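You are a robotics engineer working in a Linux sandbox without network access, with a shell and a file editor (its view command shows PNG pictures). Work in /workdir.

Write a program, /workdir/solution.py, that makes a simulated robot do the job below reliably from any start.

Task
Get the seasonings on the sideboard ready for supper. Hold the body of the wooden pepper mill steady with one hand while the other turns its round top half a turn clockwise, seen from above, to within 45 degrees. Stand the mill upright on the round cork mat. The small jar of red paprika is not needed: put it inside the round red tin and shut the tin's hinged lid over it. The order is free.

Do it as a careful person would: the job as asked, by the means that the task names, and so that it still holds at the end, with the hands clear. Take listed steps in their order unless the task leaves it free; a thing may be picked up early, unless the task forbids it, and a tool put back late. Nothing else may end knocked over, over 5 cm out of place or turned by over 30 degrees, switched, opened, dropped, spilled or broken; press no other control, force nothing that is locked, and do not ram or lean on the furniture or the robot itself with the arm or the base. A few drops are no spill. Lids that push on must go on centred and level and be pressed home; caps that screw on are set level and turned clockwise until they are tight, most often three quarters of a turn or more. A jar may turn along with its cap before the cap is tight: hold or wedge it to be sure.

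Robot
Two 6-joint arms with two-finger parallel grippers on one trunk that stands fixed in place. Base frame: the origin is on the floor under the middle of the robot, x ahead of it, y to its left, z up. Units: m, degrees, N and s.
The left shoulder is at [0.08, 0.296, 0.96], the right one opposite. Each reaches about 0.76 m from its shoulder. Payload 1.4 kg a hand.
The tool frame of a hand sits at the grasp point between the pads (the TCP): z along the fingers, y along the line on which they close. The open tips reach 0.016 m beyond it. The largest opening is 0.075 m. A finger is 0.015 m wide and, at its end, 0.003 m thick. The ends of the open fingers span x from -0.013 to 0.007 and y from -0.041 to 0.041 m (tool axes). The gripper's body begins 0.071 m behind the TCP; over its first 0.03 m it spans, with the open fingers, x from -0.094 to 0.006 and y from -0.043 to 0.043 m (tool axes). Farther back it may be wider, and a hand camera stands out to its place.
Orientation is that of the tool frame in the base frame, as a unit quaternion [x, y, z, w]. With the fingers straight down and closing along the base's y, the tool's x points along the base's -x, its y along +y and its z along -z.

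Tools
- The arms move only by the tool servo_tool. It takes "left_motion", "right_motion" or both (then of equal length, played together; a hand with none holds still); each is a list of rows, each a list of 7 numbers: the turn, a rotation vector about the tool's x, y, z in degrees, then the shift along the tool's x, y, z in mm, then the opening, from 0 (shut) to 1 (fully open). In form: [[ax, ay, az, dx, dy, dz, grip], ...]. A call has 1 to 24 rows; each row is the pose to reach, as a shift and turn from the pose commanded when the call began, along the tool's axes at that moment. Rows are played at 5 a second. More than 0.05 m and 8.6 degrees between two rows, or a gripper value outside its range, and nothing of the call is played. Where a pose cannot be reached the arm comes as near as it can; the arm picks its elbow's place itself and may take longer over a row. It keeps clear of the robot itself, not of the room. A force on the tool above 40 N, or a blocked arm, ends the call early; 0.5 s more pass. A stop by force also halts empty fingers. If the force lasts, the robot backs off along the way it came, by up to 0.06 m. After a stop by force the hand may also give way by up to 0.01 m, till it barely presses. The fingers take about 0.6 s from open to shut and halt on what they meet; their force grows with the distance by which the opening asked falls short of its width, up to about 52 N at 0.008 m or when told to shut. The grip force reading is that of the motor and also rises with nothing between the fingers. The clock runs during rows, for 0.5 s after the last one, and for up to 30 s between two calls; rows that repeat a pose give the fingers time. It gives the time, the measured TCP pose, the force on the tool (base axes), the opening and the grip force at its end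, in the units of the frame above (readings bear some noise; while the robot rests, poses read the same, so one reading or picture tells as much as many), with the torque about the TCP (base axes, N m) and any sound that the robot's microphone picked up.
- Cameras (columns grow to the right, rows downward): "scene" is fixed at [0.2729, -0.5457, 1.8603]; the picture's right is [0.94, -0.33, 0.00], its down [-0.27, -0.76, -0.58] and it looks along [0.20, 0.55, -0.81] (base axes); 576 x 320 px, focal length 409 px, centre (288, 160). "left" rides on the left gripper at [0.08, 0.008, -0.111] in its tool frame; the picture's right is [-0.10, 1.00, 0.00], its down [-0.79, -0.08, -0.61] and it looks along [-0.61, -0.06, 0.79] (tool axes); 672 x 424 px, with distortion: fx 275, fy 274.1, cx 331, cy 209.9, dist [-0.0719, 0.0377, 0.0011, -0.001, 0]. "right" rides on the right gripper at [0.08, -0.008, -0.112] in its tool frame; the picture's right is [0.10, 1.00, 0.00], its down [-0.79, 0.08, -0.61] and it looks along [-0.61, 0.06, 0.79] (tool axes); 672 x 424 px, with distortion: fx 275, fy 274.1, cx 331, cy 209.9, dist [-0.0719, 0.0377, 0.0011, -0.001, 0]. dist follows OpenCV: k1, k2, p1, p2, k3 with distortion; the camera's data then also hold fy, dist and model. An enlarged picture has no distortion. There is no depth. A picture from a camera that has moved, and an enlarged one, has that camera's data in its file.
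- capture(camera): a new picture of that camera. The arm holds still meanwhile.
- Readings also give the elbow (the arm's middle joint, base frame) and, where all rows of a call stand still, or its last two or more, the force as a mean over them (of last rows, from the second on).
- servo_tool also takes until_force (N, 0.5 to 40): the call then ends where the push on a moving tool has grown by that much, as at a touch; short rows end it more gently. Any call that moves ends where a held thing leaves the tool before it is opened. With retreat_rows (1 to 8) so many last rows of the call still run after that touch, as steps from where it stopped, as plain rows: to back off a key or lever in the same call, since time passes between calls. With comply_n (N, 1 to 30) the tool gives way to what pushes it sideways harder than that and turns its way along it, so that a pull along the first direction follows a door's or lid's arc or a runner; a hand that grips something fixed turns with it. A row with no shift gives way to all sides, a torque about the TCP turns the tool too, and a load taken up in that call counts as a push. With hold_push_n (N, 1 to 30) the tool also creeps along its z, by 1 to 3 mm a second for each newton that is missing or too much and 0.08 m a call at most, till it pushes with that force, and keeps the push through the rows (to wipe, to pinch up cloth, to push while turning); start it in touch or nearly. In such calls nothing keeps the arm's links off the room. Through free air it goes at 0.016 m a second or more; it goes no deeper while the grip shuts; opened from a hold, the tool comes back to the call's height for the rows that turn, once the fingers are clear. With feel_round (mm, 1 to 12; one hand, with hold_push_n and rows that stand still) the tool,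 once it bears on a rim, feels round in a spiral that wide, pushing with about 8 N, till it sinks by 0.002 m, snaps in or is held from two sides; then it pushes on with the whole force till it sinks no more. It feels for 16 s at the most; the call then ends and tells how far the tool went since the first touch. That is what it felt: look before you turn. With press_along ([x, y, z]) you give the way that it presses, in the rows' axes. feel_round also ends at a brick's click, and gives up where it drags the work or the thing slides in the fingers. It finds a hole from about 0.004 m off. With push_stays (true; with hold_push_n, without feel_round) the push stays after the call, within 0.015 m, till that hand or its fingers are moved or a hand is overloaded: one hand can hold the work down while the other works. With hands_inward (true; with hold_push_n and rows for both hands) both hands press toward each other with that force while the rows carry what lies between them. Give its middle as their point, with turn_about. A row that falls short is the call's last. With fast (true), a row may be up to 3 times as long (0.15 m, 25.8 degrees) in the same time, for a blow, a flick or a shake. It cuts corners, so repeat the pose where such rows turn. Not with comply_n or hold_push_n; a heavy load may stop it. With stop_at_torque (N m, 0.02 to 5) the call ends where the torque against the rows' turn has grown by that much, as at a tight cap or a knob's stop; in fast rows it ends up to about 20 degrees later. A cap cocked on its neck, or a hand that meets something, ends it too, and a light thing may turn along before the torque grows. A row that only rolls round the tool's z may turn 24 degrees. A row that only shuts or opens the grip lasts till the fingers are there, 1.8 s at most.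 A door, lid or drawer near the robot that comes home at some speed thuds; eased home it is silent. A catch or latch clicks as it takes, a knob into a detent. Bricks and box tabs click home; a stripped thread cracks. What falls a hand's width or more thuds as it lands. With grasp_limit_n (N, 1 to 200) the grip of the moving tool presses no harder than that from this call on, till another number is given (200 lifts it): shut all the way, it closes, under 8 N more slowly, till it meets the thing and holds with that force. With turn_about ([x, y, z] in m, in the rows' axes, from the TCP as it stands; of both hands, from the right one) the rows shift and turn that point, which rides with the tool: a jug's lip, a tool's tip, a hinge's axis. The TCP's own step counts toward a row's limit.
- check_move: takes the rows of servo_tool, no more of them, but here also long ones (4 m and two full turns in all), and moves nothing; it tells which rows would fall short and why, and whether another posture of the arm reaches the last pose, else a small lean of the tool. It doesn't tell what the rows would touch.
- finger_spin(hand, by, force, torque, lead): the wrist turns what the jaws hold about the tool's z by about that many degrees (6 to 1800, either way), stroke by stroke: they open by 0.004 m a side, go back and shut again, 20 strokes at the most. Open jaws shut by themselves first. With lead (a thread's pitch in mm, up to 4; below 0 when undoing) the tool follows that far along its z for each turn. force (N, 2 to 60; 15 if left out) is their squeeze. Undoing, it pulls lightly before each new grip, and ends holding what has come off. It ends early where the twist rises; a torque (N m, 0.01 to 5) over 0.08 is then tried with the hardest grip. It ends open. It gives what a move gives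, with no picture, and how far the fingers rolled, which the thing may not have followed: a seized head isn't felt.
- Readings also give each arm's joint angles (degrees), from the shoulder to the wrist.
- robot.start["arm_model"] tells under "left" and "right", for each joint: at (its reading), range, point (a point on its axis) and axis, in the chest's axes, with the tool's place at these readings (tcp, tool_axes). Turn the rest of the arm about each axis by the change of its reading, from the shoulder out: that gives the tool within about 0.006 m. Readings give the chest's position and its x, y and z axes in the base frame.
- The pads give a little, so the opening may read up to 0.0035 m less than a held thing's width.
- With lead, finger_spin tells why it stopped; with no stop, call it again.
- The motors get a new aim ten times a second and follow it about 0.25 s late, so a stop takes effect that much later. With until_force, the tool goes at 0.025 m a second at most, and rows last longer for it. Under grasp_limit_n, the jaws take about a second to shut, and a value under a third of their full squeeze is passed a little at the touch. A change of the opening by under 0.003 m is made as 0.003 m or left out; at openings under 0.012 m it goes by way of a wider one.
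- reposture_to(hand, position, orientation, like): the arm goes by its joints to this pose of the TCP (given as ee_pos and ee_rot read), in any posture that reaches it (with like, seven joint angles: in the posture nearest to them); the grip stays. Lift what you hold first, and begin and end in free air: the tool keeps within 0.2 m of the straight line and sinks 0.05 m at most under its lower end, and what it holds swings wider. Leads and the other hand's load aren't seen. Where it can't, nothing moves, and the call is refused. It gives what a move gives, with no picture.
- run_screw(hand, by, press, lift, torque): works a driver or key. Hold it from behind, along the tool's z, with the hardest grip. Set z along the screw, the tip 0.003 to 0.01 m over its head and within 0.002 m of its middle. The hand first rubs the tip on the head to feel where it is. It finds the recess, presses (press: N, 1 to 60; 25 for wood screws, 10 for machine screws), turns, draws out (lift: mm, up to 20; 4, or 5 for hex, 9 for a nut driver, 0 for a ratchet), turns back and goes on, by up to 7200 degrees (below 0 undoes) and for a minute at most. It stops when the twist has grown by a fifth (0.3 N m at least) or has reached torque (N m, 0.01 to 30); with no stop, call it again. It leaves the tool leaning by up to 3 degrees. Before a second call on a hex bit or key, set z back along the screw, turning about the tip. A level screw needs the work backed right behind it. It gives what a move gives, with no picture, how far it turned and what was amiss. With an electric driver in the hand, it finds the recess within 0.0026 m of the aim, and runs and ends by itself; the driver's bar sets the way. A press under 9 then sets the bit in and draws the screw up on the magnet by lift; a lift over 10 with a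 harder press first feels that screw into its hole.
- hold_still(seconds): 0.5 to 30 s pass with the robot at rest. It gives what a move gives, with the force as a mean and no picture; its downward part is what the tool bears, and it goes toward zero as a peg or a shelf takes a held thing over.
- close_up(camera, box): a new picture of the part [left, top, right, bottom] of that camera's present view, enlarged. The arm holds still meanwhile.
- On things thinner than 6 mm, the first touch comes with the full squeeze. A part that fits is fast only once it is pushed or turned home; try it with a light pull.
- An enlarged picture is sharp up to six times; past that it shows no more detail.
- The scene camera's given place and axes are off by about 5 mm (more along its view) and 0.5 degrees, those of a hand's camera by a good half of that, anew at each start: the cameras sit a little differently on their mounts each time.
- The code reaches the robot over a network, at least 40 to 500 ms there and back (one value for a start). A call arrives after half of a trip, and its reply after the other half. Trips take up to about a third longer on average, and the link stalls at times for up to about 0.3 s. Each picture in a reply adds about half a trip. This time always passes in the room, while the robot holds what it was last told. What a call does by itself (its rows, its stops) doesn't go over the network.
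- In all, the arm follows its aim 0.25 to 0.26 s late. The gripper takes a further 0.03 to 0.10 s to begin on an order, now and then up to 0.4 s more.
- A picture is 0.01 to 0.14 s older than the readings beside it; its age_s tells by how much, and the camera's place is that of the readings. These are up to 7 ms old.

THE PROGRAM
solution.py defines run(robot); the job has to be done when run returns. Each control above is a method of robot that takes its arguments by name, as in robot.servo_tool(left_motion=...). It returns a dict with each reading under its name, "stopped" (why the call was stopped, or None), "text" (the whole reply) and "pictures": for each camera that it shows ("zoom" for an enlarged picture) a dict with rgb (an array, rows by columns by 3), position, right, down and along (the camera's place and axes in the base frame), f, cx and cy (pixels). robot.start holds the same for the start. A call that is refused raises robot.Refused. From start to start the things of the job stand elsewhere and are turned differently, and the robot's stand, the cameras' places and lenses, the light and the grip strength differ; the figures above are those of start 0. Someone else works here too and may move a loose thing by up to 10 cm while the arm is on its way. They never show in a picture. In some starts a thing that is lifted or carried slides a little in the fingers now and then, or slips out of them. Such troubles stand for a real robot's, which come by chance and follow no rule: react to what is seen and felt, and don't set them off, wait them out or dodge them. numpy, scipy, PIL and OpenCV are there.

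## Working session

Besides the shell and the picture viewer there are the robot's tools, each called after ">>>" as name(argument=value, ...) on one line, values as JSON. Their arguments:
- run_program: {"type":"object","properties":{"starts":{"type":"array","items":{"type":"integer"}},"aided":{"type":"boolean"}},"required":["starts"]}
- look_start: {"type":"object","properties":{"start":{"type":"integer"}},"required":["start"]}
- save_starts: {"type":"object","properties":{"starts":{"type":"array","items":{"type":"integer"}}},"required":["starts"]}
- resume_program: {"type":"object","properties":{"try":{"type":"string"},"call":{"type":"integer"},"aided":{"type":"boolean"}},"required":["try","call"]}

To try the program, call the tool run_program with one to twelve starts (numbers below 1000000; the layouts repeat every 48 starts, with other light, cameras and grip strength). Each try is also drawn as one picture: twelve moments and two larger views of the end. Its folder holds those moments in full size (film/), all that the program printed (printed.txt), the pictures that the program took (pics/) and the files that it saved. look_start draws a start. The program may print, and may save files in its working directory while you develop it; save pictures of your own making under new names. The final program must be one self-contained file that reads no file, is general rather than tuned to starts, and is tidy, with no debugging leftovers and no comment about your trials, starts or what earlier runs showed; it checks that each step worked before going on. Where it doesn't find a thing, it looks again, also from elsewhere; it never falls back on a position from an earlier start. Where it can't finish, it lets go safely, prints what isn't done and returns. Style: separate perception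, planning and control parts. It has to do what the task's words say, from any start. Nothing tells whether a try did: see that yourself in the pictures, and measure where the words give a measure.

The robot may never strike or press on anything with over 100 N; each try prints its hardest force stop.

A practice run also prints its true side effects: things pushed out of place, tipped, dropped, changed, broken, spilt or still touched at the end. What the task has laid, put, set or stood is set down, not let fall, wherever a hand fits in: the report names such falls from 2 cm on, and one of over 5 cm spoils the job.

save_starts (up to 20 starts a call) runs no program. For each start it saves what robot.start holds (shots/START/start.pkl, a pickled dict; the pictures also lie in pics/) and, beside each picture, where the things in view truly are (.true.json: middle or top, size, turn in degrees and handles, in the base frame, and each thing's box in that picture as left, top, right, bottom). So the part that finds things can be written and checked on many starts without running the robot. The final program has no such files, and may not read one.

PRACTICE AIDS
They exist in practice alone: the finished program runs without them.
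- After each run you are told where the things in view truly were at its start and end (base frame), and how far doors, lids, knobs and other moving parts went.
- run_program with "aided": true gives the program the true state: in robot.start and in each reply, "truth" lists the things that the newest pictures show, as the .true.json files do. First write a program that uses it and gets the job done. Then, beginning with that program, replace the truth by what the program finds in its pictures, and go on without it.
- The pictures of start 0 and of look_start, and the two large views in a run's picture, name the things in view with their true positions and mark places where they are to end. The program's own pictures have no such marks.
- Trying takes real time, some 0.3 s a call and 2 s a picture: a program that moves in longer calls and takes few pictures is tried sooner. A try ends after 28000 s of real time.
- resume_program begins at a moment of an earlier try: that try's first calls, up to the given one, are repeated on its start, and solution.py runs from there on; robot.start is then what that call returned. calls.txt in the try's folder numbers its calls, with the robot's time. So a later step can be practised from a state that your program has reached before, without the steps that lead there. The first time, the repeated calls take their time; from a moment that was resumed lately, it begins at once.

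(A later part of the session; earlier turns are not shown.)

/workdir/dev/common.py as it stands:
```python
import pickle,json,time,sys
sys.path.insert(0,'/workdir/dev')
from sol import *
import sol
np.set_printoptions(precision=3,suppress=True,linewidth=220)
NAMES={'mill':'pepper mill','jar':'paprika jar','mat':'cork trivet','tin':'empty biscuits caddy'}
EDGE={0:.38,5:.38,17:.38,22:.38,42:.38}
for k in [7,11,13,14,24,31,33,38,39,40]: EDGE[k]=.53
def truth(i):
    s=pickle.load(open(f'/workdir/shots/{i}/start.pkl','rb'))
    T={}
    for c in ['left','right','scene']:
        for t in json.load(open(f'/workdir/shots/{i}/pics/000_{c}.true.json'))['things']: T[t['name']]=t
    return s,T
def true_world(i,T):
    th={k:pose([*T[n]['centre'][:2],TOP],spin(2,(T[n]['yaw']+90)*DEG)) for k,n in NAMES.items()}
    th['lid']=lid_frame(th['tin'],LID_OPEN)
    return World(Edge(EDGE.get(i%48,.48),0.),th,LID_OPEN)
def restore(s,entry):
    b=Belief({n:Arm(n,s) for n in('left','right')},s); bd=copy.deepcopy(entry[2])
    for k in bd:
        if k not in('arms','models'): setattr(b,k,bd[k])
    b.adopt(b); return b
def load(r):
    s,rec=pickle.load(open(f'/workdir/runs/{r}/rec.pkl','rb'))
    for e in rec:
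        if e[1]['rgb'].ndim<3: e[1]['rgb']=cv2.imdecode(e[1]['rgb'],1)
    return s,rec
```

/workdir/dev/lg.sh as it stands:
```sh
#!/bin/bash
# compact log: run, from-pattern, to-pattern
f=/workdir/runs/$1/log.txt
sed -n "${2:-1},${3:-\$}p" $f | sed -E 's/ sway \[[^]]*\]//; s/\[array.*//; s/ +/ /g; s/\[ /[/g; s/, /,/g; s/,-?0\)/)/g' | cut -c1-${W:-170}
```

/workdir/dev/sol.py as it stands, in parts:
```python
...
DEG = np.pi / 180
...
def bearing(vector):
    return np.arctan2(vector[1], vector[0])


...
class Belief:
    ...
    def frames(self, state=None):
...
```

```bash
cd /workdir/dev; for s in 1 4 36 44 48; do echo "=== $s"; n=$(grep -n STAGED ../runs/023_start$s/log.txt | cut -d: -f1); W=150 ./lg.sh 023_start$s $n | grep -E "plan_carry|plan_put|==|w[34][0-9]\.|wood" | awk '/== stow_jar None/{print; exit}1' | head -32; done
```

```text
=== 1
== stow_jar Trouble('the right hand does not hold the jar') turned 0 
== clear_hands None turned 0 
 plan_carry left margin 20.0 1.5s {'pick': [678,243,972,-6,36,0],'put': [545,199,972,-6,36,0]}
 plan_put left margin 20.0 0.4s {'put': [545,199,971,-6,35,0]}
 plan_put left margin 20.0 0.4s {'put': [545,199,971,-6,35,0]}
== turn_top Trouble('the mill is not where it was') turned 0 
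== clear_hands None turned 0 
 plan_carry right margin 9.8 2.0s {'pick': [579,6,957,44,51,-2],'put': [553,-217,972,62,60,-7]}
 plan_carry left margin -7.1 6.6s {'pick': [578,8,957,-33,59,-82],'put': [536,-208,965,-52,28,92]}
 t163 r 2 [580,7,958,44,51,-3] lag [-1.2 2.5 -6.4] [-0.1 0.7 -0.1] w41.8 F [-7. -4.9 0. ] 
 t165 r 3 [573,0,975,44,52,-2] lag [2.4 2.4 3.5] [0.3 -0.7 0.1] w41.8 F [-3.2 -1.8 -1.8] 
 t166 r 1 [578,5,972,43,51,-3] lag [1.3 1.7 -0.5] [0.2 -0.4 0.1] w41.8 F [-0.4 -1.4 0.2] 
 plan_put right margin 10.7 0.9s {'put': [549,-223,977,67,67,-7]}
 t176 r 13 [552,-68,1042,42,37,-4] lag [1.1 0.1 16.9] [0.7 -2. 0.6] w41.8 F [5.5 2.5 -0.1] 
 t179 r 3 [550,-104,1070,42,38,-4] lag [-0.5 -0.4 16.3] [0.7 -2.1 0.5] w41.6 F [6. 2.6 0.3] 
 t181 r 2 [546,-132,1086,44,39,-5] lag [-0.1 -0.7 11.9] [0.4 -1.6 0.7] w41.6 F [3.2 1.7 -0.5] 
 t183 r 3 [535,-160,1088,51,41,-6] lag [3.7 0.3 2.7] [0.4 -0.4 0.7] w41.6 F [-7. -0.6 -5.8] 
 t187 r 3 [530,-188,1081,58,44,-6] lag [2.5 1. 2.4] [0.3 -0.4 0.4] w41.6 F [-1.6 0.7 -1.4] 
 t192 r 4 [523,-216,1076,65,48,-7] lag [1.7 1. 0.9] [0.7 -0.5 0.3] w41.6 F [3.2 1.3 1.2] 
 plan_put right margin 14.8 1.2s {'put': [550,-226,990,53,67,-6]}
 t199 r 6 [538,-222,1077,57,36,-5] lag [-0.2 1.1 10. ] [0.6 -1.9 0.2] w41.6 F [7.2 -0.6 3.4] 
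 t202 r 6 [524,-226,1089,57,49,-6] lag [2.1 1.5 0.1] [-0.4 -0.6 0.5] w41.6 F [-9.8 -0.3 -8.6] 
 plan_put right margin 14.1 1.0s {'put': [550,-224,987,53,67,-7]}
 t208 r 10 [548,-224,989,54,66,-7] lag [2. 1.5 -2.4] [-0.3 0.1 -0.1] w41.6 F [-11.6 -0.8 -5.4] 
 t209 r 1 [548,-225,985,54,67,-6] lag [2.1 0.8 -0.6] [-0.3 -0.4 -0.1] w41.6 F [6.9 -0.2 3.3] 
 t210 r 1 [548,-224,977,55,67,-5] lag [2.1 0.5 3.4] [-0.3 -0.9 -0.1] w41.6 F [8.4 0.6 2.5] 
 t211 r 1 [550,-224,975,55,66,-6] lag [0.3 0.4 1.9] [-0.4 -0.4 -0.1] w41.6 F [7.6 0.6 3. ] 
 wood 172
 wood 0
 wood 269
== stow_jar None turned 0 
=== 4
== stow_jar Trouble('the right hand does not hold the jar') turned 0 
== clear_hands None turned 0 
 t115 l 2 [533,125,1018,-23,58,0] lag [0.6 -0.7 -4.6] [0.3 0.1 0.1] w48.8 F [-1.7 1.4 0.2] 
 t117 l 7 [534,127,1018,-52,57,0] lag [1.4 0.1 -4.6] [0.5 0.2 -0.9] w48.8 F [-8.9 1.4 1.2] 
 t124 l 2 [532,125,1017,-22,58,0] lag [-0.6 -1.1 7.6] [-0.2 -1.1 0. ] w49.0 F [4.4 -1.9 1. ] 
 t126 l 7 [532,129,1018,-51,58,1] lag [0.5 -2.1 5.9] [-0.7 -0.7 -0.7] w49.0 F [-6.4 1.6 -0.7] 
 t132 l 2 [532,126,1018,-22,58,0] lag [-0.3 -1.1 6.3] [-0.4 -0.9 0.1] w48.6 F [7.2 -2. 3.5] 
 t134 l 7 [532,128,1019,-50,58,1] lag [1.1 -1.7 5.1] [-0.8 -0.6 -0.9] w48.6 F [4.9 -1.5 2.1] 
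 t138 l 2 [532,126,1017,-22,58,0] lag [-0.5 -1.1 7. ] [-0.4 -0.9 -0.1] w49.0 F [4.2 -2.1 1. ] 
 t141 l 7 [532,129,1018,-51,58,1] lag [0.8 -2.1 5.9] [-0.8 -0.7 -0.8] w49.0 F [-11.3 3.2 -1.6] 
 t146 l 2 [533,125,1018,-22,58,0] lag [-1.4 -0.9 6.1] [-0.5 -1. 0. ] w48.8 F [7.4 -2.4 2.8] 
 t148 l 7 [533,128,1019,-51,58,1] lag [0.3 -1.2 5.5] [-0.9 -0.8 -0.5] w48.7 F [-1.9 1.2 0. ] 
 t153 l 2 [532,126,1017,-22,58,0] lag [-1. -1.1 6.8] [-0.7 -1.2 -0.1] w49.0 F [3.7 -1.1 1.1] 
 t155 l 7 [532,128,1018,-51,58,1] lag [1. -1.4 6.5] [-1.1 -0.9 -0.6] w49.0 F [-11. 2.9 -1.2] 
== turn_top None turned 176 
 plan_carry left margin 20.0 1.8s {'pick': [538,125,972,-20,30,0],'put': [562,408,986,-20,30,0]}
 plan_put left margin 20.0 0.6s {'put': [562,409,986,-20,29,0]}
 plan_put left margin 20.0 0.5s {'put': [561,409,987,-20,31,0]}
== stand_mill None turned 176 
 plan_carry right margin 12.4 2.4s {'pick': [578,-59,990,-17,41,0],'put': [567,-191,999,-17,41,0]}
 t250 r 2 [578,-60,988,-17,41,0] lag [0.6 0.5 -5.4] [-0. 0.5 0. ] w40.8 F [2. 1.7 2.4] 
 t251 r 3 [571,-61,1002,-18,42,-2] lag [1.3 2.7 6.4] [0.7 -1.2 -0.2] w40.8 F [-6.9 -4.8 -5.4] 
 plan_put right margin 15.0 1.3s {'put': [566,-189,999,-15,45,0]}
 t259 r 11 [528,-51,1101,-4,28,-2] lag [-0.1 1.8 13. ] [1.1 -1.4 0.7] w40.8 F [2. 0.1 -2.1] 
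 t262 r 4 [527,-75,1131,-2,27,-2] lag [1.3 1.3 9. ] [1. -1.4 -0.1] w40.8 F [1.8 1.5 0.3] 
 t264 r 2 [535,-101,1131,-5,29,-1] lag [2.8 1. 1.2] [0.5 -0.4 -0.2] w40.8 F [-0.5 0.3 -0.4] 
 t265 r 2 [543,-128,1120,-8,32,-1] lag [4.4 1.7 4.7] [0.8 -0.9 -0.3] w40.8 F [-7.7 -3.3 -6.1] 
 t267 r 2 [554,-153,1113,-12,35,-1] lag [3.5 0.1 4.1] [0.7 -0.5 -0.2] w40.8 F [-3.4 -0.4 -2.2] 
 t269 r 2 [563,-179,1108,-15,37,-1] lag [4.2 -0.4 1.6] [0.7 -0.5 -0.2] w40.8 F [0.5 1.4 -0.6] 
 plan_put right margin 15.0 1.0s {'put': [567,-190,999,-16,44,0]}
 t273 r 10 [567,-190,998,-16,44,-1] lag [-0.4 -0.5 0.6] [0.4 0.3 -0.2] w40.7 F [-6.7 -2.5 -1.2] 
 t274 r 1 [567,-190,998,-16,44,-1] lag [-0.5 0.1 -2. ] [0.4 0.4 -0.1] w40.7 F [-0.6 1.3 0.2] 
=== 36
== stow_jar Trouble('the right hand does not hold the jar') turned 0 
== clear_hands None turned 0 
 plan_carry right margin 18.3 1.3s {'pick': [622,-27,972,23,38,0],'put': [541,103,972,23,38,0]}
 plan_put right margin 20.0 0.4s {'put': [537,102,983,23,31,8]}
 plan_put right margin 20.0 0.6s {'put': [533,100,977,23,32,7]}
 plan_put right margin 20.0 0.4s {'put': [529,99,978,23,30,6]}
 t172 l 2 [534,107,1017,-17,56,1] lag [-0.3 -0.3 -4. ] [-0.2 0.5 -0.4] w49.0 F [0.3 -0.3 1.4] 
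 t174 l 7 [535,109,1017,-48,55,1] lag [-0.3 -0.7 -4.3] [0.1 0.8 -0.5] w49.0 F [-10.2 2.4 0. ] 
 t183 l 2 [532,106,1020,-18,55,1] lag [-0.9 -2. 6.6] [-0.4 -0.6 0.1] w49.0 F [-2.9 0.6 0. ] 
 t185 l 7 [533,109,1022,-46,56,1] lag [-0.9 -2.9 5.2] [-0.7 -0.5 -1. ] w49.0 F [-11. 3.6 -3.4] 
 t191 l 2 [533,107,1021,-17,55,1] lag [-1.5 -2.5 6.1] [-0.3 -0.5 -0.2] w48.6 F [3.4 0.1 0.4] 
 t193 l 7 [534,109,1022,-46,56,1] lag [-1.2 -2.3 5.2] [-0.6 -0.7 -1.2] w48.6 F [10.9 -2.5 2.8] 
 t199 l 2 [533,107,1021,-17,55,1] lag [-1.6 -2.4 6.3] [-0.5 -0.5 -0.1] w48.8 F [0.4 0.1 0.2] 
 t202 l 7 [534,109,1021,-46,56,1] lag [-1. -2.5 5.4] [-0.6 -0.6 -1. ] w48.8 F [9.1 -3.3 2.5] 
 t207 l 2 [532,107,1022,-17,55,1] lag [-1.1 -2.6 5.2] [-0.7 -0.6 -0.2] w48.6 F [-1.5 1.6 0.1] 
 t209 l 7 [533,109,1022,-46,55,1] lag [-0.7 -2.4 4.8] [-0.5 -0.4 -1.4] w48.6 F [0.6 0.4 -0.3] 
 t215 l 2 [533,107,1021,-17,55,1] lag [-2.2 -2.7 5.5] [-0.5 -0.5 0. ] w49.0 F [3. -0.5 0.4] 
 t218 l 7 [533,109,1022,-46,56,1] lag [-0.8 -2.5 5. ] [-0.7 -0.6 -1. ] w49.0 F [-13. 3.4 -2.1] 
== turn_top None turned 176 
 plan_carry left margin 20.0 1.4s {'pick': [538,104,972,-21,30,0],'put': [580,251,986,-21,30,0]}
 plan_put left margin 20.0 0.5s {'put': [582,249,989,-21,29,0]}
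 plan_put left margin 20.0 0.6s {'put': [582,250,988,-21,28,0]}
== stand_mill None turned 176 
 plan_carry right margin 9.9 4.9s {'pick': [551,-71,956,39,41,-1],'put': [595,-278,976,-38,58,19]}
 t321 r 2 [554,-69,959,38,41,-1] lag [0.1 1.7 -2.8] [0.1 0.3 -0.1] w41.5 F [-0.6 -1.3 0.6] 
 t322 r 2 [546,-74,962,39,43,-1] lag [2.4 1.8 17.3] [0.8 -1.9 0.3] w41.5 F [0.8 -0.3 -3.6] 
 t324 r 1 [547,-72,964,39,42,-1] lag [6.1 3.3 20.3] [1.3 -3.1 0.1] w41.5 F [-0.9 -0.4 -3.3] 
 t325 r 1 [552,-71,970,38,41,-2] lag [4.8 3.4 18.4] [1.2 -2.6 0.2] w41.5 F [-1.9 -0.5 -2.1] 
 plan_put right margin 11.8 1.0s {'put': [595,-278,982,-34,60,17]}
 t338 r 19 [596,-143,1103,1,33,11] lag [4.2 -1.3 3.4] [0.1 -0.5 0.1] w41.5 F [-8.9 -1.9 -7. ] 
 t343 r 4 [594,-193,1099,-11,37,13] lag [3.6 -2.8 4.7] [0.4 -0.8 -0.9] w41.5 F [-8.7 -2.1 -7.3] 
 t345 r 2 [592,-222,1097,-19,39,15] lag [3.4 -2.1 2.9] [0.2 -0.7 -0.8] w41.5 F [1.3 0.9 -0.2] 
=== 44
== stow_jar Trouble('the right hand does not hold the jar') turned 0 
== clear_hands None turned 0 
 t120 l 2 [557,22,1019,-21,47,0] lag [1.1 0.3 -3.4] [-0.1 0.4 -0.1] w48.6 F [-6.5 3.8 -1.5] 
 t123 l 7 [557,22,1019,-51,47,0] lag [2.6 2.2 -3.3] [0.1 0.4 -0. ] w48.6 F [-9.3 2.5 0.4] 
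 t130 l 2 [555,22,1017,-22,47,0] lag [-0.1 0.7 8. ] [-0. -0.9 0.1] w48.6 F [5.5 -2.6 2.1] 
 t132 l 7 [555,25,1019,-50,47,0] lag [1.1 -0.6 6.4] [-0.4 -0.5 -0.7] w48.6 F [-3.2 1. -2.9] 
 t140 l 2 [555,23,1020,-21,47,0] lag [0.6 -1.1 -5.2] [0.1 0.6 0.1] w48.6 F [1.9 -1.4 3.1] 
 t143 l 7 [556,24,1020,-51,47,0] lag [1.1 0.6 -4.7] [0.3 0.6 -0.6] w48.6 F [-13.5 6. -0.3] 
 t150 l 2 [555,23,1020,-21,47,0] lag [-0.6 -0.8 8.7] [-0.7 -0.8 0. ] w48.3 F [5.2 -3. 0.9] 
 t152 l 7 [555,25,1021,-50,47,1] lag [0.7 -1.1 7.5] [-0.5 -0.4 -1.3] w48.3 F [-7.8 2.9 -0.9] 
 t162 l 2 [555,22,1018,-21,47,0] lag [-0.1 -1.3 -6.2] [0.1 0.7 -0.3] w49.0 F [2.3 -0.1 2.7] 
 t164 l 7 [557,24,1017,-51,47,0] lag [0. -0.7 -5.7] [0.3 0.9 -0.6] w49.0 F [-15. 5.6 -0.9] 
 t173 l 2 [556,22,1019,-22,47,0] lag [-1.6 -0.1 8.3] [-0.5 -0.7 0.2] w48.6 F [7.8 -4.6 2.4] 
 t175 l 7 [556,25,1020,-50,47,1] lag [-0.2 -0.8 7.3] [-0.8 -0.4 -0.6] w48.6 F [-9.1 3.6 -0.2] 
== turn_top None turned 177 
 plan_carry left margin 20.0 1.9s {'pick': [561,21,972,-30,30,0],'put': [579,270,986,-30,30,0]}
== stand_mill Trouble('the mill is not where it was') turned 177 
== clear_hands None turned 177 
 plan_carry right margin -5.7 9.6s {'pick': [589,-113,990,34,52,0],'put': [551,-233,999,32,52,0]}
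 plan_carry left margin -4.8 10.0s {'pick': [583,-108,997,-37,32,0],'put': [528,-206,1006,-41,30,0]}
 plan_carry right margin 14.2 2.7s {'pick': [543,95,990,33,37,0],'put': [567,-213,1000,51,41,0]}
 plan_carry right margin -7.8 6.0s {'pick': [589,-113,990,34,36,0],'put': [543,95,990,32,36,0]}
 plan_carry left margin -7.7 5.8s {'pick': [589,-113,990,-39,37,0],'put': [543,95,990,-39,37,0]}
 plan_carry right margin 12.1 2.1s {'pick': [583,55,990,2,30,0],'put': [572,-214,1001,42,36,0]}
 plan_carry right margin -8.8 7.3s {'pick': [589,-113,990,20,28,0],'put': [582,55,990,0,28,0]}
 plan_carry left margin -7.7 5.4s {'pick': [589,-113,990,-38,37,0],'put': [582,55,990,-39,37,0]}
 plan_carry right margin -6.0 9.7s {'pick': [602,5,990,28,43,0],'put': [552,-233,999,27,43,0]}
 plan_carry left margin -4.0 7.7s {'pick': [602,5,997,-38,19,0],'put': [520,-219,1006,-26,19,0]}
 plan_carry right margin -5.4 8.3s {'pick': [601,-95,990,36,47,0],'put': [551,-233,999,36,47,0]}
 plan_carry left margin -7.3 9.1s {'pick': [601,-95,996,-87,13,0],'put': [539,-233,1005,-85,13,0]}
== stow_jar NoRoom('there is too little room to carry the jar') turned 177 
== clear_hands None turned 177 
=== 48
== stow_jar Trouble('the right hand does not hold the jar') turned 0 
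== clear_hands None turned 0 
 t106 l 2 [442,172,1017,-31,64,-1] lag [0.5 -0.7 -2.7] [0.4 0.3 0. ] w48.8 F [0.3 0.9 1.1] 
 t108 l 7 [444,174,1017,-59,65,1] lag [0.7 -1.2 -2.8] [-0.2 0.7 -0.7] w48.8 F [-5.4 0.7 -0.6] 
 t114 l 2 [441,172,1019,-30,65,0] lag [0.8 -0.1 5.3] [-0.2 -0.8 -0.1] w48.6 F [-0.1 0.8 0.2] 
 t116 l 7 [443,175,1021,-58,65,2] lag [1.1 -0.9 3.3] [-0.8 -0.4 -0.5] w48.6 F [-6. 1.2 -5.6] 
 t120 l 2 [441,173,1021,-30,64,0] lag [0.6 -0.5 3.5] [0.1 -0.7 0. ] w49.0 F [3.8 0.4 1.3] 
 t122 l 7 [442,175,1022,-58,65,2] lag [1.4 -0.7 2.8] [-0.6 -0.3 -0.4] w49.0 F [-4.7 0.8 -0.6] 
 t127 l 2 [442,172,1022,-30,64,0] lag [0.1 0.3 2.9] [0.1 -0.6 0.1] w48.8 F [0.6 0.1 0.2] 
 t129 l 7 [442,174,1022,-58,65,2] lag [1.3 0. 2.5] [-0.6 -0.1 -0.5] w48.6 F [-5.2 -0.5 1.2] 
 t134 l 2 [442,172,1022,-30,64,0] lag [-0. 0. 2.8] [0.2 -0.6 0.3] w49.0 F [2.6 0.2 0.4] 
 t136 l 7 [442,174,1022,-58,64,2] lag [1.9 -0.3 2.6] [-0.4 0.1 -0.6] w49.0 F [-3.3 -0.2 -0.5] 
 t141 l 2 [442,172,1021,-30,64,0] lag [-0. 0.1 3.3] [0. -0.6 0. ] w49.0 F [0.6 -1. 0.4] 
 t143 l 7 [443,174,1021,-58,65,2] lag [1.2 0.2 3.6] [-0.6 -0.2 -0.3] w49.0 F [-6.6 0. -0.7] 
== turn_top None turned 177 
 plan_carry left margin 20.0 1.7s {'pick': [447,171,972,-18,30,0],'put': [486,337,986,-18,30,0]}
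 plan_put left margin 20.0 0.8s {'put': [487,336,987,-18,29,0]}
 plan_put left margin 20.0 0.7s {'put': [486,337,988,-18,29,0]}
== stand_mill None turned 177 
 plan_carry right margin 4.5 9.9s {'pick': [476,-142,990,-47,39,0],'put': [477,-262,999,-47,39,0]}
 plan_carry left margin 1.4 8.9s {'pick': [476,-142,998,-49,23,0],'put': [498,-224,1007,-43,25,0]}
 plan_carry right margin 16.9 3.1s {'pick': [442,0,990,28,55,0],'put': [480,-255,999,-4,55,0]}
 plan_carry right margin 4.7 6.0s {'pick': [476,-142,990,-47,35,0],'put': [442,0,990,-26,35,0]}
 plan_carry left margin 20.0 1.4s {'pick': [476,-142,990,-74,30,0],'put': [442,0,990,-74,30,0]}
 t248 l 2 [477,-142,991,-73,30,0] lag [-0.3 -2.2 -5. ] [0.5 0.5 -0.2] w41.0 F [-3.3 2.7 -0.3] 
 t249 l 3 [473,-135,992,-74,32,-1] lag [2.5 -1.6 18.3] [-1.4 -1.7 -0.1] w41.0 F [-4.1 2.2 -2.6] 
 t250 l 1 [475,-137,996,-74,31,-1] lag [3.4 -4. 20.4] [-2. -2.4 -0.1] w41.0 F [-6.7 3.5 -5. ] 
 plan_put left margin 20.0 0.7s {'put': [442,1,989,-74,31,0]}
 t257 l 6 [463,-84,1011,-70,31,-1] lag [3.6 -0.4 13.1] [-1.8 -1.7 -0.2] w41.0 F [9.1 -6.7 1.3] 
 t261 l 8 [440,0,997,-74,31,0] lag [4.8 -1.1 12.8] [-1.1 -1.9 -0.4] w41.0 F [-3.7 -0.1 -3.9] 
 plan_put left margin 20.0 0.5s {'put': [442,1,990,-74,31,0]}
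 t264 l 2 [439,1,989,-74,31,0] lag [3.4 -0.6 0.5] [-0.6 -0.4 -0.1] w41.0 F [1. 0.1 1.9] 
```

```bash
cd /workdir/dev; n=$(grep -n STAGED ../runs/023_start33/log.txt | cut -d: -f1); W=190 ./lg.sh 023_start33 $((n-4)) $((n+40))
```

```text
 see 9 left ['tin'] tin*(610,-151) mat*(641,285) mill*(712,39) jar*(627,37,6) lid105 | chi1 jar 1.00/0.5 mill 0.83/1.0 tin 0.84/0.5 lid 1.00/0.2 mat 0.98/1.0 tilt 2
 plan_put right margin 10.8 0.8s {'put': [641,-154,999,-6,32,0]}
 plan_path right margin 13.8 1.9s {}
 t67 r 14 [618,-12,1073,24,17,1] lag [-0.2 -0.2 18.1] [0.9 -2.5 0.4] w40.8 F [4.2 2.6 -0.4] 
STAGED DROP
 t68 r 2 [620,-12,1077,24,16,1] lag [-2.3 -0.9 14.7] [0.6 -1.7 0.1] w69.8 F [4.9 3.3 0.6] 
 t70 r 2 [619,-12,1083,24,15,1] lag [-2.3 -1.1 8.8] [0.1 -0.7 0.3] w0.0 F [5. 2.8 1.9] 
== stow_jar Trouble('the right hand does not hold the jar') turned 0 
 t71 r 2 [619,-12,1083,24,15,0] lag [-2.3 -0.7 8.9] [0.2 -0.8 0.2] w74.8 F [2.1 1.5 -0.9] 
 t73 r 6 [559,-40,1103,24,14,0] lag [-2.5 0.3 5.5] [0.5 -0.7 -0.1] w74.8 F [8.4 3.4 3.4] 
 plan_path right margin 32.4 1.5s {}
 t78 r 13 [428,-326,1081,33,40,0] lag [-0.9 -0. -0.8] [0.2 -0.1 0.2] w74.8 F [-4.5 3.3 -5.2] 
== clear_hands None turned 0 
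 see 10 left ['mill'] tin*(610,-151) mat*(641,285) mill*(712,39) jar(624,-10) lid*105 | chi0 jar -0.01/0.9 mill 0.79/1.0 tin 0.95/0.9 lid 0.97/0.9 mat 0.99/1.0
 plan_turning left margin -38.5 1.0s {'foot': [712.0,39.0,930.0],'angles': [-69.0,15.0,48.0,5.0]}
 plan_turning right margin -23.1 1.1s {'foot': [712.0,39.0,930.0],'angles': [0.0,15.0,-51.0,10.0]}
 plan_turning left margin 7.0 4.9s {'foot': [579.0,55.0,930.0],'angles': [-57.0,0.0,57.0,28.0]}
 plan_turning right margin 10.9 1.2s {'foot': [593.0,132.0,930.0],'angles': [37.0,0.0,-16.0,47.0]}
 see 11 left ['mill'] tin*(610,-151) mat*(641,285) mill*(712,39) jar(624,-10) lid*105 | chi0 jar 0.00/0.9 mill 0.84/1.0 tin 0.93/0.9 lid 0.95/0.9 mat 0.99/1.0
 plan_carry left margin 15.0 1.2s {'pick': [710,40,1009,-26,17,0],'put': [591,132,1009,-26,17,0]}
 plan_path left margin 22.7 0.0s {}
 t96 l 15 [644,74,1027,-26,18,0] lag [2.5 -2.9 -2.5] [-0.2 0.1 0. ] w75.0 F [-11.4 3.7 -2.5] 
 see 12 left ['mill'] tin*(609,-150) mat(641,286) mill*(712,40) jar(624,-10) lid*105 | chi2 jar 0.11/0.8 mill 0.87/1.0 tin 0.92/0.3 lid 0.99/0.4
 t100 l 3 [671,62,1023,-26,17,0] lag [1.4 -2.7 -5.1] [-0.1 0.5 -0. ] w75.0 F [-11.5 3.9 -2.7] 
 see 13 left ['mill'] tin(609,-150) mat(641,286) mill*(712,40) jar(624,-10) lid*105 | chi1 jar 0.09/0.8 mill 0.81/0.9 tin 0.95/0.2 lid 1.00/0.3
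 t104 l 7 [709,44,1016,-26,17,0] lag [0.4 -3.3 -6.7] [-0. 0.6 0.1] w75.0 F [-6.7 2.2 -1.1] 
 t105 l 1 [709,40,1012,-26,17,0] lag [1. -2.9 -9.2] [0. 0.9 0.4] w75.0 F [-3.9 2.8 0.4] 
 t106 l 1 [710,40,1011,-26,17,0] lag [0.1 -2.7 -10.8] [0.2 0.9 0. ] w75.0 F [-9.1 4.4 -0.8] 
 t107 l 1 [710,40,1011,-26,17,0] lag [-0.2 -2.3 -12.5] [0.4 1. -0.2] w75.0 F [-1.6 0.6 0.7] 
 t108 l 1 [711,40,1011,-26,17,0] lag [-1.3 -1.9 -14. ] [0.7 1.4 -0.3] w75.0 F [1.8 -1.2 2. ] 
 t110 l 2 [711,40,1011,-26,17,0] lag [-1.1 -1.7 -13.7] [0.6 1.4 -0.2] w48.8 F [-1.5 -0.3 0.7] 
 t111 l 3 [708,41,1013,-26,18,0] lag [-2.9 1.2 17.8] [-0.3 -0.7 -0. ] w48.8 F [4.4 -1.1 -3.7] 
 t112 l 1 [708,44,1013,-26,18,0] lag [-2.1 -1.8 23.8] [-0.7 -2. -0.2] w48.8 F [-6.9 2.6 -4.9] 
 t112 l 1 [707,42,1014,-26,18,0] lag [-0.6 -1.9 29.3] [-1.1 -3. -0.3] w48.8 F [2.4 -1.1 -3.3] 
 t113 l 1 [706,42,1016,-26,18,0] lag [1.7 -2.3 31.7] [-1.5 -4. -0.2] w48.8 F [6.2 -2. -1.7] 
 see 14 left ['mill'] tin(609,-151) mat(640,285) mill*(700,45,5) jar(624,-10) lid105 | chi2 jar 0.09/0.5 mill 0.53/0.6 lid 0.97/0.2 tilt 4
 plan_put left margin 20.0 0.4s {'put': [593,132,1011,-26,14,0]}
 plan_path left margin 14.2 1.3s {}
 t121 l 11 [646,76,1021,-24,16,0] lag [4.4 1.8 27.3] [-1.4 -3.8 0.2] w48.8 F [6.4 -3.3 0.8] 
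 see 15 left ['mill'] tin*(609,-150) mat(640,285) mill*(644,76,8) jar(624,-10) lid*105 | chi5 mill 0.70/0.6 jar 0.18/1.0 tin 0.71/0.3 lid 1.00/0.3 tilt 0
 t126 l 6 [591,131,1014,-26,16,-1] lag [3.4 -0.3 22.8] [-0.8 -4.1 -0.2] w48.8 F [8.5 -2.6 -0.8] 
 see 16 left ['mill'] tin*(609,-150) mat(640,286) mill*(593,128,3) jar(624,-10) lid*105 | chi2 mill 0.89/0.6 jar 0.07/1.0 tin 0.91/0.6 lid 0.98/0.5 mat 0.99/0.2 tilt 3
 plan_put left margin 20.0 0.5s {'put': [594,131,1011,-26,19,0]}
 t130 l 4 [590,131,1011,-26,20,0] lag [4.4 0.1 0.2] [-0. -1.1 0.1] w48.8 F [-2.4 1.2 0.6] 
 t130 l 1 [591,130,1010,-27,20,0] lag [3.1 0.7 -2.5] [0.1 -0.8 0.2] w48.8 F [0.4 -0.1 0.7] 
```

```bash
cd /workdir/dev; grep -n "^ see" ../runs/023_start33/log.txt | sed -E 's/ sway \[[^]]*\]//' | cut -c1-175 | sed -n '11,75p' | awk '{print}' | grep -E "jar'|jar\*" | head -30;  grep -n "== " ../runs/023_start33/log.txt | cut -c1-100 | head -20; cat mont.py
```

```text
169: see 29 left ['mill'] tin(608,-150,0) mat*(641,286,-0) mill*(609,239,43) jar*(656,-96,21) lid105 | chi2 mill 0.89/0.4 jar 0.03/1.0 tin 0.97/0.2 mat 0.94/0.6 tilt 2
170: see 30 left ['mill'] tin*(608,-150,0) mat*(640,286,-0) mill*(609,239,43) jar*(655,-95,21) lid105 | chi0 mill 0.89/0.5 jar 0.59/0.4 tin 0.84/0.3 mat 0.93/0.6 tilt 2
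174: see 31 left ['mill'] tin(608,-150,0) mat*(640,286,-0) mill*(617,261,27) jar*(655,-95,21) lid105 | chi1 mill 0.83/0.4 jar 0.62/0.3 tin 0.61/0.2 mat 0.96/0.6 tilt 3
182: see 33 left ['mill'] tin*(609,-149,0) mat*(640,286,0) mill*(637,284,14) jar*(655,-95,21) lid105 | chi1 mill 0.89/1.0 jar 0.58/0.4 tin 0.86/0.3 mat 0.98/0.9
184: see 34 left ['jar'] tin*(609,-149,0) mat*(640,286,0) mill*(637,284,14) jar*(655,-95,21) lid105 | chi0 mill 0.90/1.0 jar 0.58/0.4 tin 0.87/0.3 mat 0.98/0.9
207: see 35 left ['jar'] tin*(609,-149,0) mat*(640,286,0) mill*(637,284,14) jar(655,-95,21) lid*105 | chi0 mill 0.82/0.9 jar 0.22/1.0 tin 0.88/0.8 lid 0.93/0.9 mat 0.99/0.9
208: see 36 right ['jar'] tin*(609,-150,0) mat*(640,286,0) mill*(637,284,14) jar(656,-95,21) lid*105 | chi3 lid 0.95/1.0 tin 0.96/0.7 mill 0.75/1.0 mat 0.98/0.9
209: see 37 scene ['jar'] tin*(609,-150,0) mat*(640,286,0) mill(637,284,14) jar(656,-95,21) lid*105 | chi1 lid 0.96/0.6 tin 1.00/0.3 mill 0.43/0.2 mat 0.90/0.6 sway 
210: see 38 scene ['jar'] tin(609,-150,0) mat*(640,286,0) mill*(637,284,14) jar(656,-95,21) lid*105 | chi0 lid 0.98/0.6 tin 0.95/0.2 mill 0.77/1.0 mat 0.99/0.9 sway 
213: see 39 right ['jar'] tin(609,-150,0) mat*(640,286,0) mill*(637,284,14) jar(656,-95,21) lid105 | chi1 lid 0.43/0.6 tin 0.91/1.0 mill 0.75/1.0 mat 0.99/0.8
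216: see 40 right ['jar'] tin*(609,-150,0) mat*(640,286,0) mill*(637,284,14) jar(656,-95,21) lid*105 | chi1 tin 0.93/1.0 jar 0.01/0.1 lid 0.84/0.7 mill 0.73/0.6 mat 0.97/0.5
219: see 41 right ['jar'] tin*(609,-150,0) mat*(640,286,0) mill*(637,284,14) jar(656,-95,21) lid*105 | chi0 lid 0.94/0.7 tin 0.89/0.7 mill 0.74/1.0 mat 0.98/0.9
222: see 42 right ['jar'] tin*(609,-150,0) mat*(640,286,0) mill*(637,284,14) jar(656,-95,21) lid*105 | chi2 lid 0.96/1.0 tin 0.97/0.7 mill 0.76/1.0 mat 0.98/0.9
223: see 43 scene ['jar'] tin(609,-150,0) mat*(640,286,0) mill*(637,284,14) jar(656,-95,21) lid*105 | chi0 lid 0.97/0.6 tin 1.00/0.2 mill 0.77/1.0 mat 0.99/0.9 sway 
226: see 44 left ['jar'] tin*(609,-150,0) mat*(640,285,0) mill*(637,284,14) jar(656,-95,21) lid*105 | chi2 mill 0.79/1.0 jar 0.10/1.0 tin 0.92/0.8 lid 0.88/0.4 mat 0.97/0.4
229: see 45 left ['jar'] tin*(609,-150,0) mat*(640,286,0) mill*(637,284,14) jar(656,-95,21) lid*105 | chi0 tin 0.95/1.0 jar 0.00/0.1 lid 0.90/0.5 mill 0.85/0.4 mat 0.98/0.4
232: see 46 left ['jar'] tin*(609,-150,0) mat*(640,285,0) mill*(637,283,14) jar(656,-95,21) lid*105 | chi1 mill 0.81/1.0 jar 0.28/1.0 tin 0.83/0.6 lid 0.92/0.5 mat 0.99/0.9
235: see 47 left ['jar'] tin*(609,-150,0) mat*(640,285,0) mill*(637,283,14) jar(656,-95,21) lid*105 | chi3 mill 0.86/0.9 jar 0.15/1.0 tin 0.86/0.6 lid 0.93/0.4 mat 0.98/0.9
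236: see 48 scene ['jar'] tin(609,-150,0) mat*(640,285,0) mill*(637,283,14) jar(656,-95,21) lid*105 | chi0 lid 0.98/0.6 tin 1.00/0.2 mill 0.77/1.0 mat 0.98/0.9 sway 
241: see 49 left ['jar'] tin*(609,-150,0) mat*(640,285,0) mill*(637,283,14) jar(656,-95,21) lid*105 | chi1 mill 0.88/0.9 jar 0.19/1.0 tin 0.91/0.9 lid 0.92/0.9 mat 0.98/0.9
242: see 50 right ['jar'] tin*(609,-150,0) mat*(640,285,0) mill*(637,283,14) jar(656,-95,21) lid*105 | chi0 lid 0.96/1.0 tin 0.97/0.7 mill 0.70/1.0 mat 0.98/0.9
243: see 51 scene ['jar'] tin(609,-150,0) mat*(640,285,0) mill(637,283,14) jar(656,-95,21) lid*105 | chi0 lid 0.95/0.6 tin 1.00/0.2 mill 0.44/0.2 mat 0.91/0.6 sway 
244: see 52 scene ['jar'] tin(609,-150,0) mat*(640,285,0) mill*(637,283,14) jar(656,-95,21) lid*105 | chi0 lid 0.98/0.6 tin 1.00/0.2 mill 0.77/1.0 mat 0.99/0.9 sway 
247: see 53 right ['jar'] tin*(609,-150,0) mat*(640,285,0) mill*(637,283,14) jar(656,-95,21) lid*106 | chi0 lid 0.46/0.5 tin 0.92/1.0 mill 0.72/1.0 mat 0.98/0.9
250: see 54 right ['jar'] tin*(609,-150,0) mat*(640,285,0) mill*(637,283,14) jar(656,-95,21) lid*106 | chi1 tin 0.95/0.9 jar 0.01/0.1 lid 0.86/0.7 mill 0.70/0.6 mat 0.99/0.5
253: see 55 right ['jar'] tin*(609,-150,0) mat*(640,285,0) mill*(637,283,14) jar(656,-95,21) lid*106 | chi0 lid 0.91/0.8 tin 0.89/0.7 mill 0.75/1.0 mat 0.98/0.9
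256: see 56 right ['jar'] tin*(609,-150,0) mat*(640,285,0) mill*(637,283,14) jar(656,-95,21) lid*105 | chi1 lid 0.96/1.0 tin 0.97/0.7 mill 0.79/1.0 mat 0.98/0.9
257: see 57 scene ['jar'] tin(609,-150,0) mat*(640,286,0) mill*(637,283,14) jar(656,-95,21) lid*105 | chi0 lid 0.97/0.6 tin 1.00/0.2 mill 0.77/1.0 mat 0.97/0.9 sway 
260: see 58 left ['jar'] tin*(609,-150,0) mat*(640,285,0) mill*(637,283,14) jar(656,-95,21) lid*105 | chi1 mill 0.77/1.0 jar 0.10/1.0 tin 0.92/0.8 lid 0.86/0.4 mat 0.96/0.4
263: see 59 left ['jar'] tin*(609,-150,0) mat*(640,285,0) mill*(637,283,14) jar(656,-95,21) lid*105 | chi1 tin 0.95/1.0 jar 0.01/0.1 lid 0.91/0.5 mill 0.84/0.3 mat 0.98/0.4
21:== survey None turned 0 [array([-0. , -0.2, -0.1, -2.8,  1.4,  5. ]), array([-0.5,  0. , -0.1, -3
46:== stow_jar Trouble('the right hand does not hold the jar') turned 0 [array([-0. , -0.2, -0.1, -2
51:== clear_hands None turned 0 [array([-0. , -0.2, -0.1, -2.8,  1.4,  5. ]), array([-0.4,  0.5, -0.
141:== turn_top None turned 172 [array([-0.1,  0.1, -0. , -3. ,  1.4,  5. ]), array([-0.5,  0.5, -0.
183:== stand_mill None turned 172 [array([-0.2,  0.1,  0. , -2.9,  1.4,  4.9]), array([-0.4,  0.5, -
203:== stow_jar NoRoom('there is too little room to carry the jar') turned 172 [array([-0.2,  0.1,  
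206:== clear_hands None turned 172 [array([-0.2,  0.1,  0. , -2.9,  1.4,  4.9]), array([-0.4,  0.5, 
237:== stow_jar Trouble('the jar is not to be seen') turned 172 [array([-0.1,  0.1, -0.1, -2.9,  1.5
240:== clear_hands None turned 172 [array([-0.1,  0.1, -0.1, -2.9,  1.5,  4.9]), array([-0.7,  0.4, 
271:== stow_jar Trouble('the jar is not to be seen') turned 172 [array([-0.1,  0.2, -0.1, -2.9,  1.6
274:== clear_hands None turned 172 [array([-0.1,  0.2, -0.1, -2.9,  1.6,  4.9]), array([-0.8,  0.4, 
305:== stow_jar Trouble('the jar is not to be seen') turned 172 [array([-0.1,  0.2, -0.1, -2.9,  1.6
308:== clear_hands None turned 172 [array([-0.1,  0.2, -0.1, -2.9,  1.6,  4.9]), array([-0.8,  0.4, 
339:== stow_jar Trouble('the jar is not to be seen') turned 172 [array([-0.1,  0.2, -0.1, -2.9,  1.6
342:== clear_hands None turned 172 [array([-0.1,  0.2, -0.1, -2.9,  1.6,  4.9]), array([-0.8,  0.4, 
373:== stow_jar Trouble('the jar is not to be seen') turned 172 [array([-0.1,  0.2, -0.1, -2.9,  1.6
376:== clear_hands None turned 172 [array([-0.1,  0.2, -0.1, -2.9,  1.6,  4.9]), array([-0.8,  0.5, 
407:== stow_jar Trouble('the jar is not to be seen') turned 172 [array([-0.1,  0.2, -0.1, -2.9,  1.6
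410:== clear_hands None turned 172 [array([-0.1,  0.2, -0.1, -2.9,  1.6,  5. ]), array([-0.8,  0.5, 
441:== stow_jar Trouble('the jar is not to be seen') turned 172 [array([-0.1,  0.2, -0.1, -2.9,  1.6
import sys,pickle,cv2,numpy as np
ims=[]
for r in sys.argv[1:]:
    s,T,rec=pickle.load(open(f'/workdir/runs/{r}/rec.pkl','rb'))
    for c,o,p in rec:
        im=p['rgb'][:,:,::-1]
        ims.append(cv2.resize(im if c=='scene' else im[::-1,::-1],(448,282)))
while len(ims)%4: ims.append(ims[0]*0)
cv2.imwrite('/workdir/dev/v.png',np.vstack([np.hstack(ims[k:k+4]) for k in range(0,len(ims),4)]))
```

View /workdir/runs/023_start33/film.png

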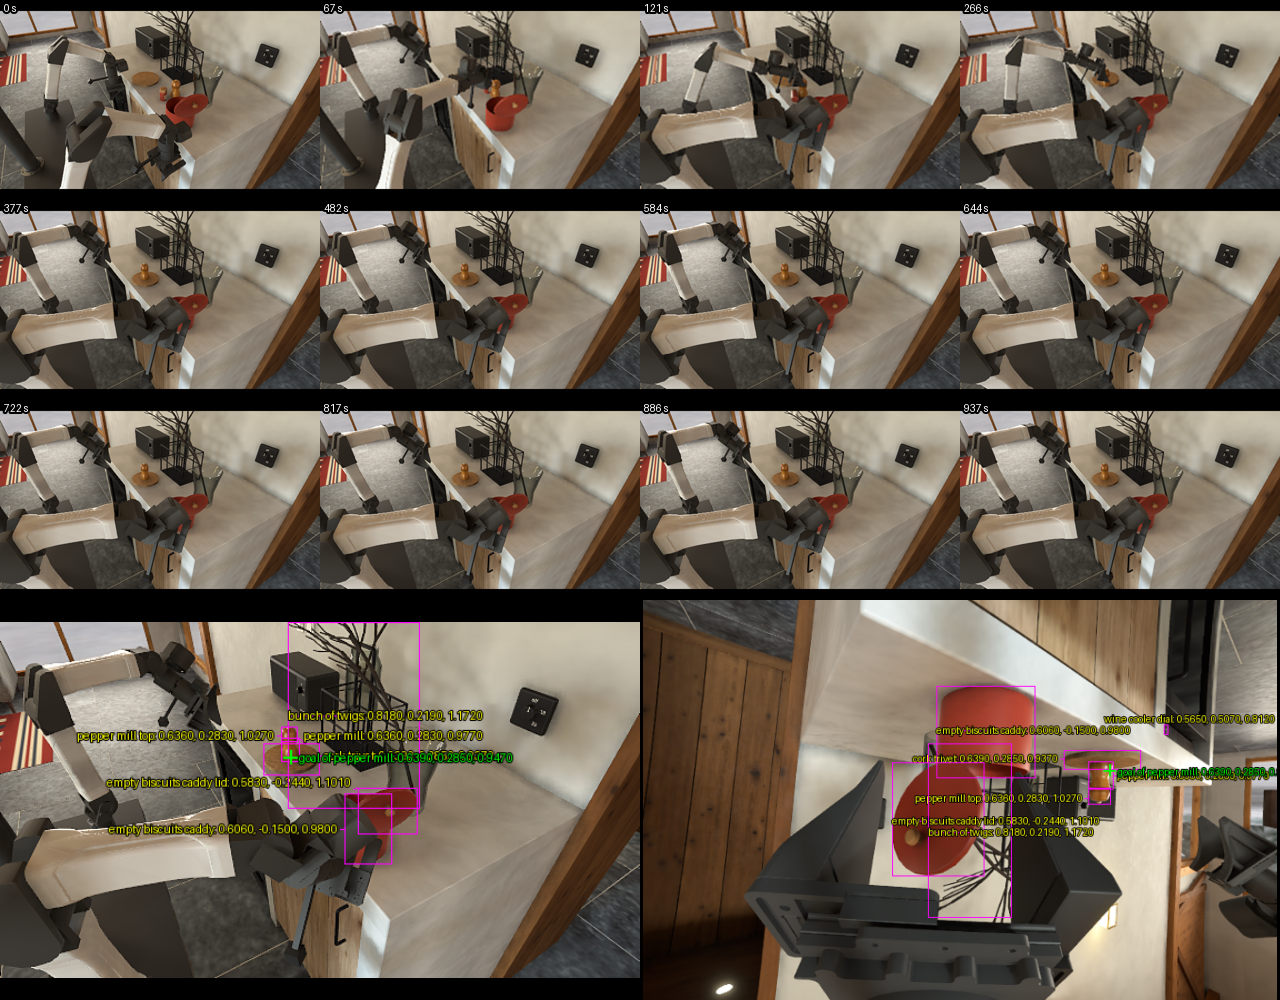

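```bash
cd /workdir/dev; export OMP_NUM_THREADS=1 OPENBLAS_NUM_THREADS=1; cat > yaw.py <<'E'
from common import *
s,rec=load(sys.argv[1]); last=None
for k,e in enumerate(rec):
    F=restore(s,e).frames()
    if 'tin' in F:
        t=np.r_[F['tin'][:2,3]*1e3,bearing(F['tin'][:3,0])/DEG]
        if last is None or abs(t-last).max()>1.5: print('after see',k-1,t.round()); last=t
E
python yaw.py 023_start1; W=170 ./lg.sh 023_start1 | grep -n -E "== |^ see (1[0-9]|2[0-9]|3[0-9]) " | cut -c1-170 | head -50
```

```text
after see 0 [ 546. -225.    1.]
after see 1 [ 548. -222.    2.]
after see 16 [ 546. -224.    2.]
after see 43 [ 548. -221.    2.]
after see 44 [ 556. -217.  -31.]
after see 53 [ 555. -216.  -34.]
after see 54 [ 555. -216.  -36.]
after see 57 [ 554. -214.  -37.]
after see 60 [ 555. -216.  -37.]
21:== survey None turned 0 
41:== stow_jar Trouble('the right hand does not hold the jar') turned 0 
46:== clear_hands None turned 0 
47: see 10 left ['mill'] tin*(547,-223) mat*(590,512) mill*(678,243) jar*(557,-22,21) lid*106 | chi1 mill 0.96/0.8 jar 0.06/1.0 tin 0.88/0.9 lid 0.97/0.3 mat 0.99/0.3
52: see 11 left ['mill'] tin*(547,-223) mat*(590,512) mill*(678,243) jar*(557,-22,21) lid*106 | chi0 mill 0.93/0.9 jar 0.85/1.0 tin 0.86/1.0 lid 0.93/0.3 mat 0.99/0.3
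56: see 12 left ['mill'] tin(547,-223) mat(590,512) mill*(677,242) jar(557,-22,21) lid106 | chi1 mill 0.95/1.0
58: see 13 left ['mill'] tin(547,-223) mat(590,511) mill*(677,242) jar(557,-22,21) lid106 | chi0 mill 0.96/1.0
67: see 14 left ['mill'] tin(547,-223) mat(590,511) mill*(671,242,8) jar(557,-23,21) lid106 | chi0 mill 1.00/0.4 tilt 2
71: see 15 left ['mill'] tin(547,-223) mat(590,511) mill*(603,235,17) jar(557,-23,21) lid106 | chi1 mill 1.00/0.4 mat 0.89/0.1 tilt 3
73: see 16 left ['mill'] tin(546,-224) mat(590,511) mill*(542,202,6) jar*(557,-23,21) lid*106 | chi1 mill 1.00/0.4 jar 0.75/0.8 lid 0.95/0.3 tilt 2
79: see 17 left ['mill'] tin*(546,-223) mat*(590,512) mill*(546,200) jar*(557,-22,21) lid*106 | chi1 mill 0.97/1.0 jar 0.82/1.0 tin 0.88/0.3 lid 0.95/0.7 mat 0.96/0.3
86: see 18 right ['mill'] tin(546,-223) mat(590,512) mill(546,200) jar(557,-22,21) lid106 | chi0 mill 0.01/0.4
87: see 19 left ['mill'] tin(546,-223) mat*(590,512) mill*(634,193) jar(557,-22,21) lid*106 | chi0 mill -0.07/1.0 jar 0.86/0.2 lid 1.00/0.3 mat 1.00/0.4
88:== turn_top Trouble('the mill is not where it was') turned 0 
92:== clear_hands None turned 0 
93: see 20 left ['jar'] tin*(546,-223) mat*(590,512) mill*(635,192) jar*(557,-22,21) lid*106 | chi0 mill 0.96/1.0 jar 0.84/1.0 tin 0.91/1.0 lid 0.97/0.3 mat 0.99/0.4
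98: see 21 right ['jar'] tin(546,-223) mat*(590,512) mill*(635,192) jar*(556,-22,21) lid106 | chi2 jar 0.57/1.0 mill 0.72/0.6 mat 0.97/0.7
100: see 22 right ['jar'] tin(546,-223) mat*(590,512) mill*(635,192) jar*(557,-22,21) lid106 | chi1 jar 0.51/1.0 mill 0.74/0.6 mat 0.94/0.6
107: see 23 right ['jar'] tin(546,-223) mat*(590,512) mill(636,192) jar*(555,-23,33) lid106 | chi5 jar 0.62/0.6 mill 0.68/0.2 mat 0.95/1.0 tilt 88
108: see 24 left ['tin'] tin*(546,-223) mat*(590,512) mill*(635,192) jar*(554,-24,34) lid106 | chi1 mill 0.95/1.0 jar 0.86/0.6 tin 0.89/0.7 mat 0.97/0.4 tilt 90
112: see 25 right ['jar'] tin(546,-223) mat*(590,512) mill*(636,191) jar*(530,-93,96) lid106 | chi3 tin 1.00/0.1 jar 0.48/0.6 lid 0.99/0.2 mill 0.69/0.9 mat 0.99/1.0 tilt
114: see 26 right ['jar'] tin(546,-225) mat*(590,512) mill*(636,191) jar*(528,-130,124) lid*106 | chi3 tin 1.00/0.2 jar 0.45/0.6 lid 0.97/0.4 mill 0.70/1.0 mat 0.97/1.0 t
116: see 27 right ['jar'] tin*(546,-225) mat*(590,512) mill*(636,191) jar*(525,-159,142) lid*105 | chi1 jar 0.50/0.6 tin 0.97/0.3 lid 0.92/0.6 mill 0.79/1.0 mat 0.98/1.0 
118: see 28 right ['jar'] tin*(547,-225) mat*(590,513) mill*(637,191) jar*(518,-190,147) lid*105 | chi2 jar 0.49/0.7 tin 0.97/0.3 lid 0.96/0.6 mill 0.71/0.6 mat 0.99/1.0 
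120: see 29 right ['jar'] tin*(547,-225) mat*(590,512) mill(636,191) jar*(517,-216,141) lid*105 | chi2 jar 0.36/0.6 tin 0.95/0.3 lid 0.97/0.7 mat 0.99/0.6 tilt 96
122: see 30 right ['jar'] tin*(547,-225) mat(590,513) mill(636,191) jar*(515,-246,138) lid*105 | chi0 jar 0.66/0.8 tin 0.90/0.4 lid 0.96/0.7 mill 0.02/0.3 mat 0.13/0.2 ti
126: see 31 right ['jar'] tin*(546,-225) mat*(590,513) mill*(636,191) jar*(525,-251,133) lid*106 | chi1 jar 0.72/0.8 tin 0.91/0.4 lid 0.92/0.7 mill 0.61/0.3 mat 0.98/1.0 
128: see 32 right ['jar'] tin*(546,-224) mat*(590,513) mill(636,191) jar*(508,-260,154) lid*106 | chi5 jar 0.70/0.7 tin 0.91/0.4 lid 0.93/0.7 mat 1.00/0.6 tilt 100
136: see 33 right ['tin'] tin*(547,-225) mat(590,513) mill*(636,191) lid*106 | chi1 tin 0.93/0.6 lid 0.91/0.6 mill 0.83/1.0 mat 0.97/0.2
138: see 34 scene ['tin'] tin*(547,-224) mat(590,513) mill*(636,192) lid*106 | chi1 mill 0.94/0.3 lid 0.89/0.6 tin 0.94/0.9 sway 
143: see 35 right ['tin'] tin*(547,-223) mat(590,513) mill*(636,192) lid106 | chi3 tin 0.95/0.7 lid 0.69/0.2 mill 0.86/0.7
145:== stow_jar None turned 0 
146: see 36 right ['lid'] tin*(547,-223) mat(590,513) mill*(636,192) lid106 | chi0 tin 0.95/0.7 lid 0.71/0.2 mill 0.85/0.7
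147: see 37 left ['lid'] tin*(547,-223) mat*(590,513) mill*(636,192) lid*106 | chi1 mill 0.96/1.0 tin 0.88/1.0 lid 0.90/0.3 mat 0.97/0.4
152: see 38 right ['lid'] tin(547,-223) mat(590,513) mill*(636,192) lid*106 | chi2 lid 0.78/0.8 mill 0.58/0.3
159: see 39 left ['lid'] tin(547,-223) mat*(590,512) mill*(636,192) lid105 | chi0 mill 0.97/1.0 tin 0.21/1.0 lid -0.01/0.3 mat 0.99/0.4
166:== shut_lid None turned 0 
249:== turn_top None turned 175 
292:== stand_mill None turned 175 
295:== clear_hands None turned 175 
```

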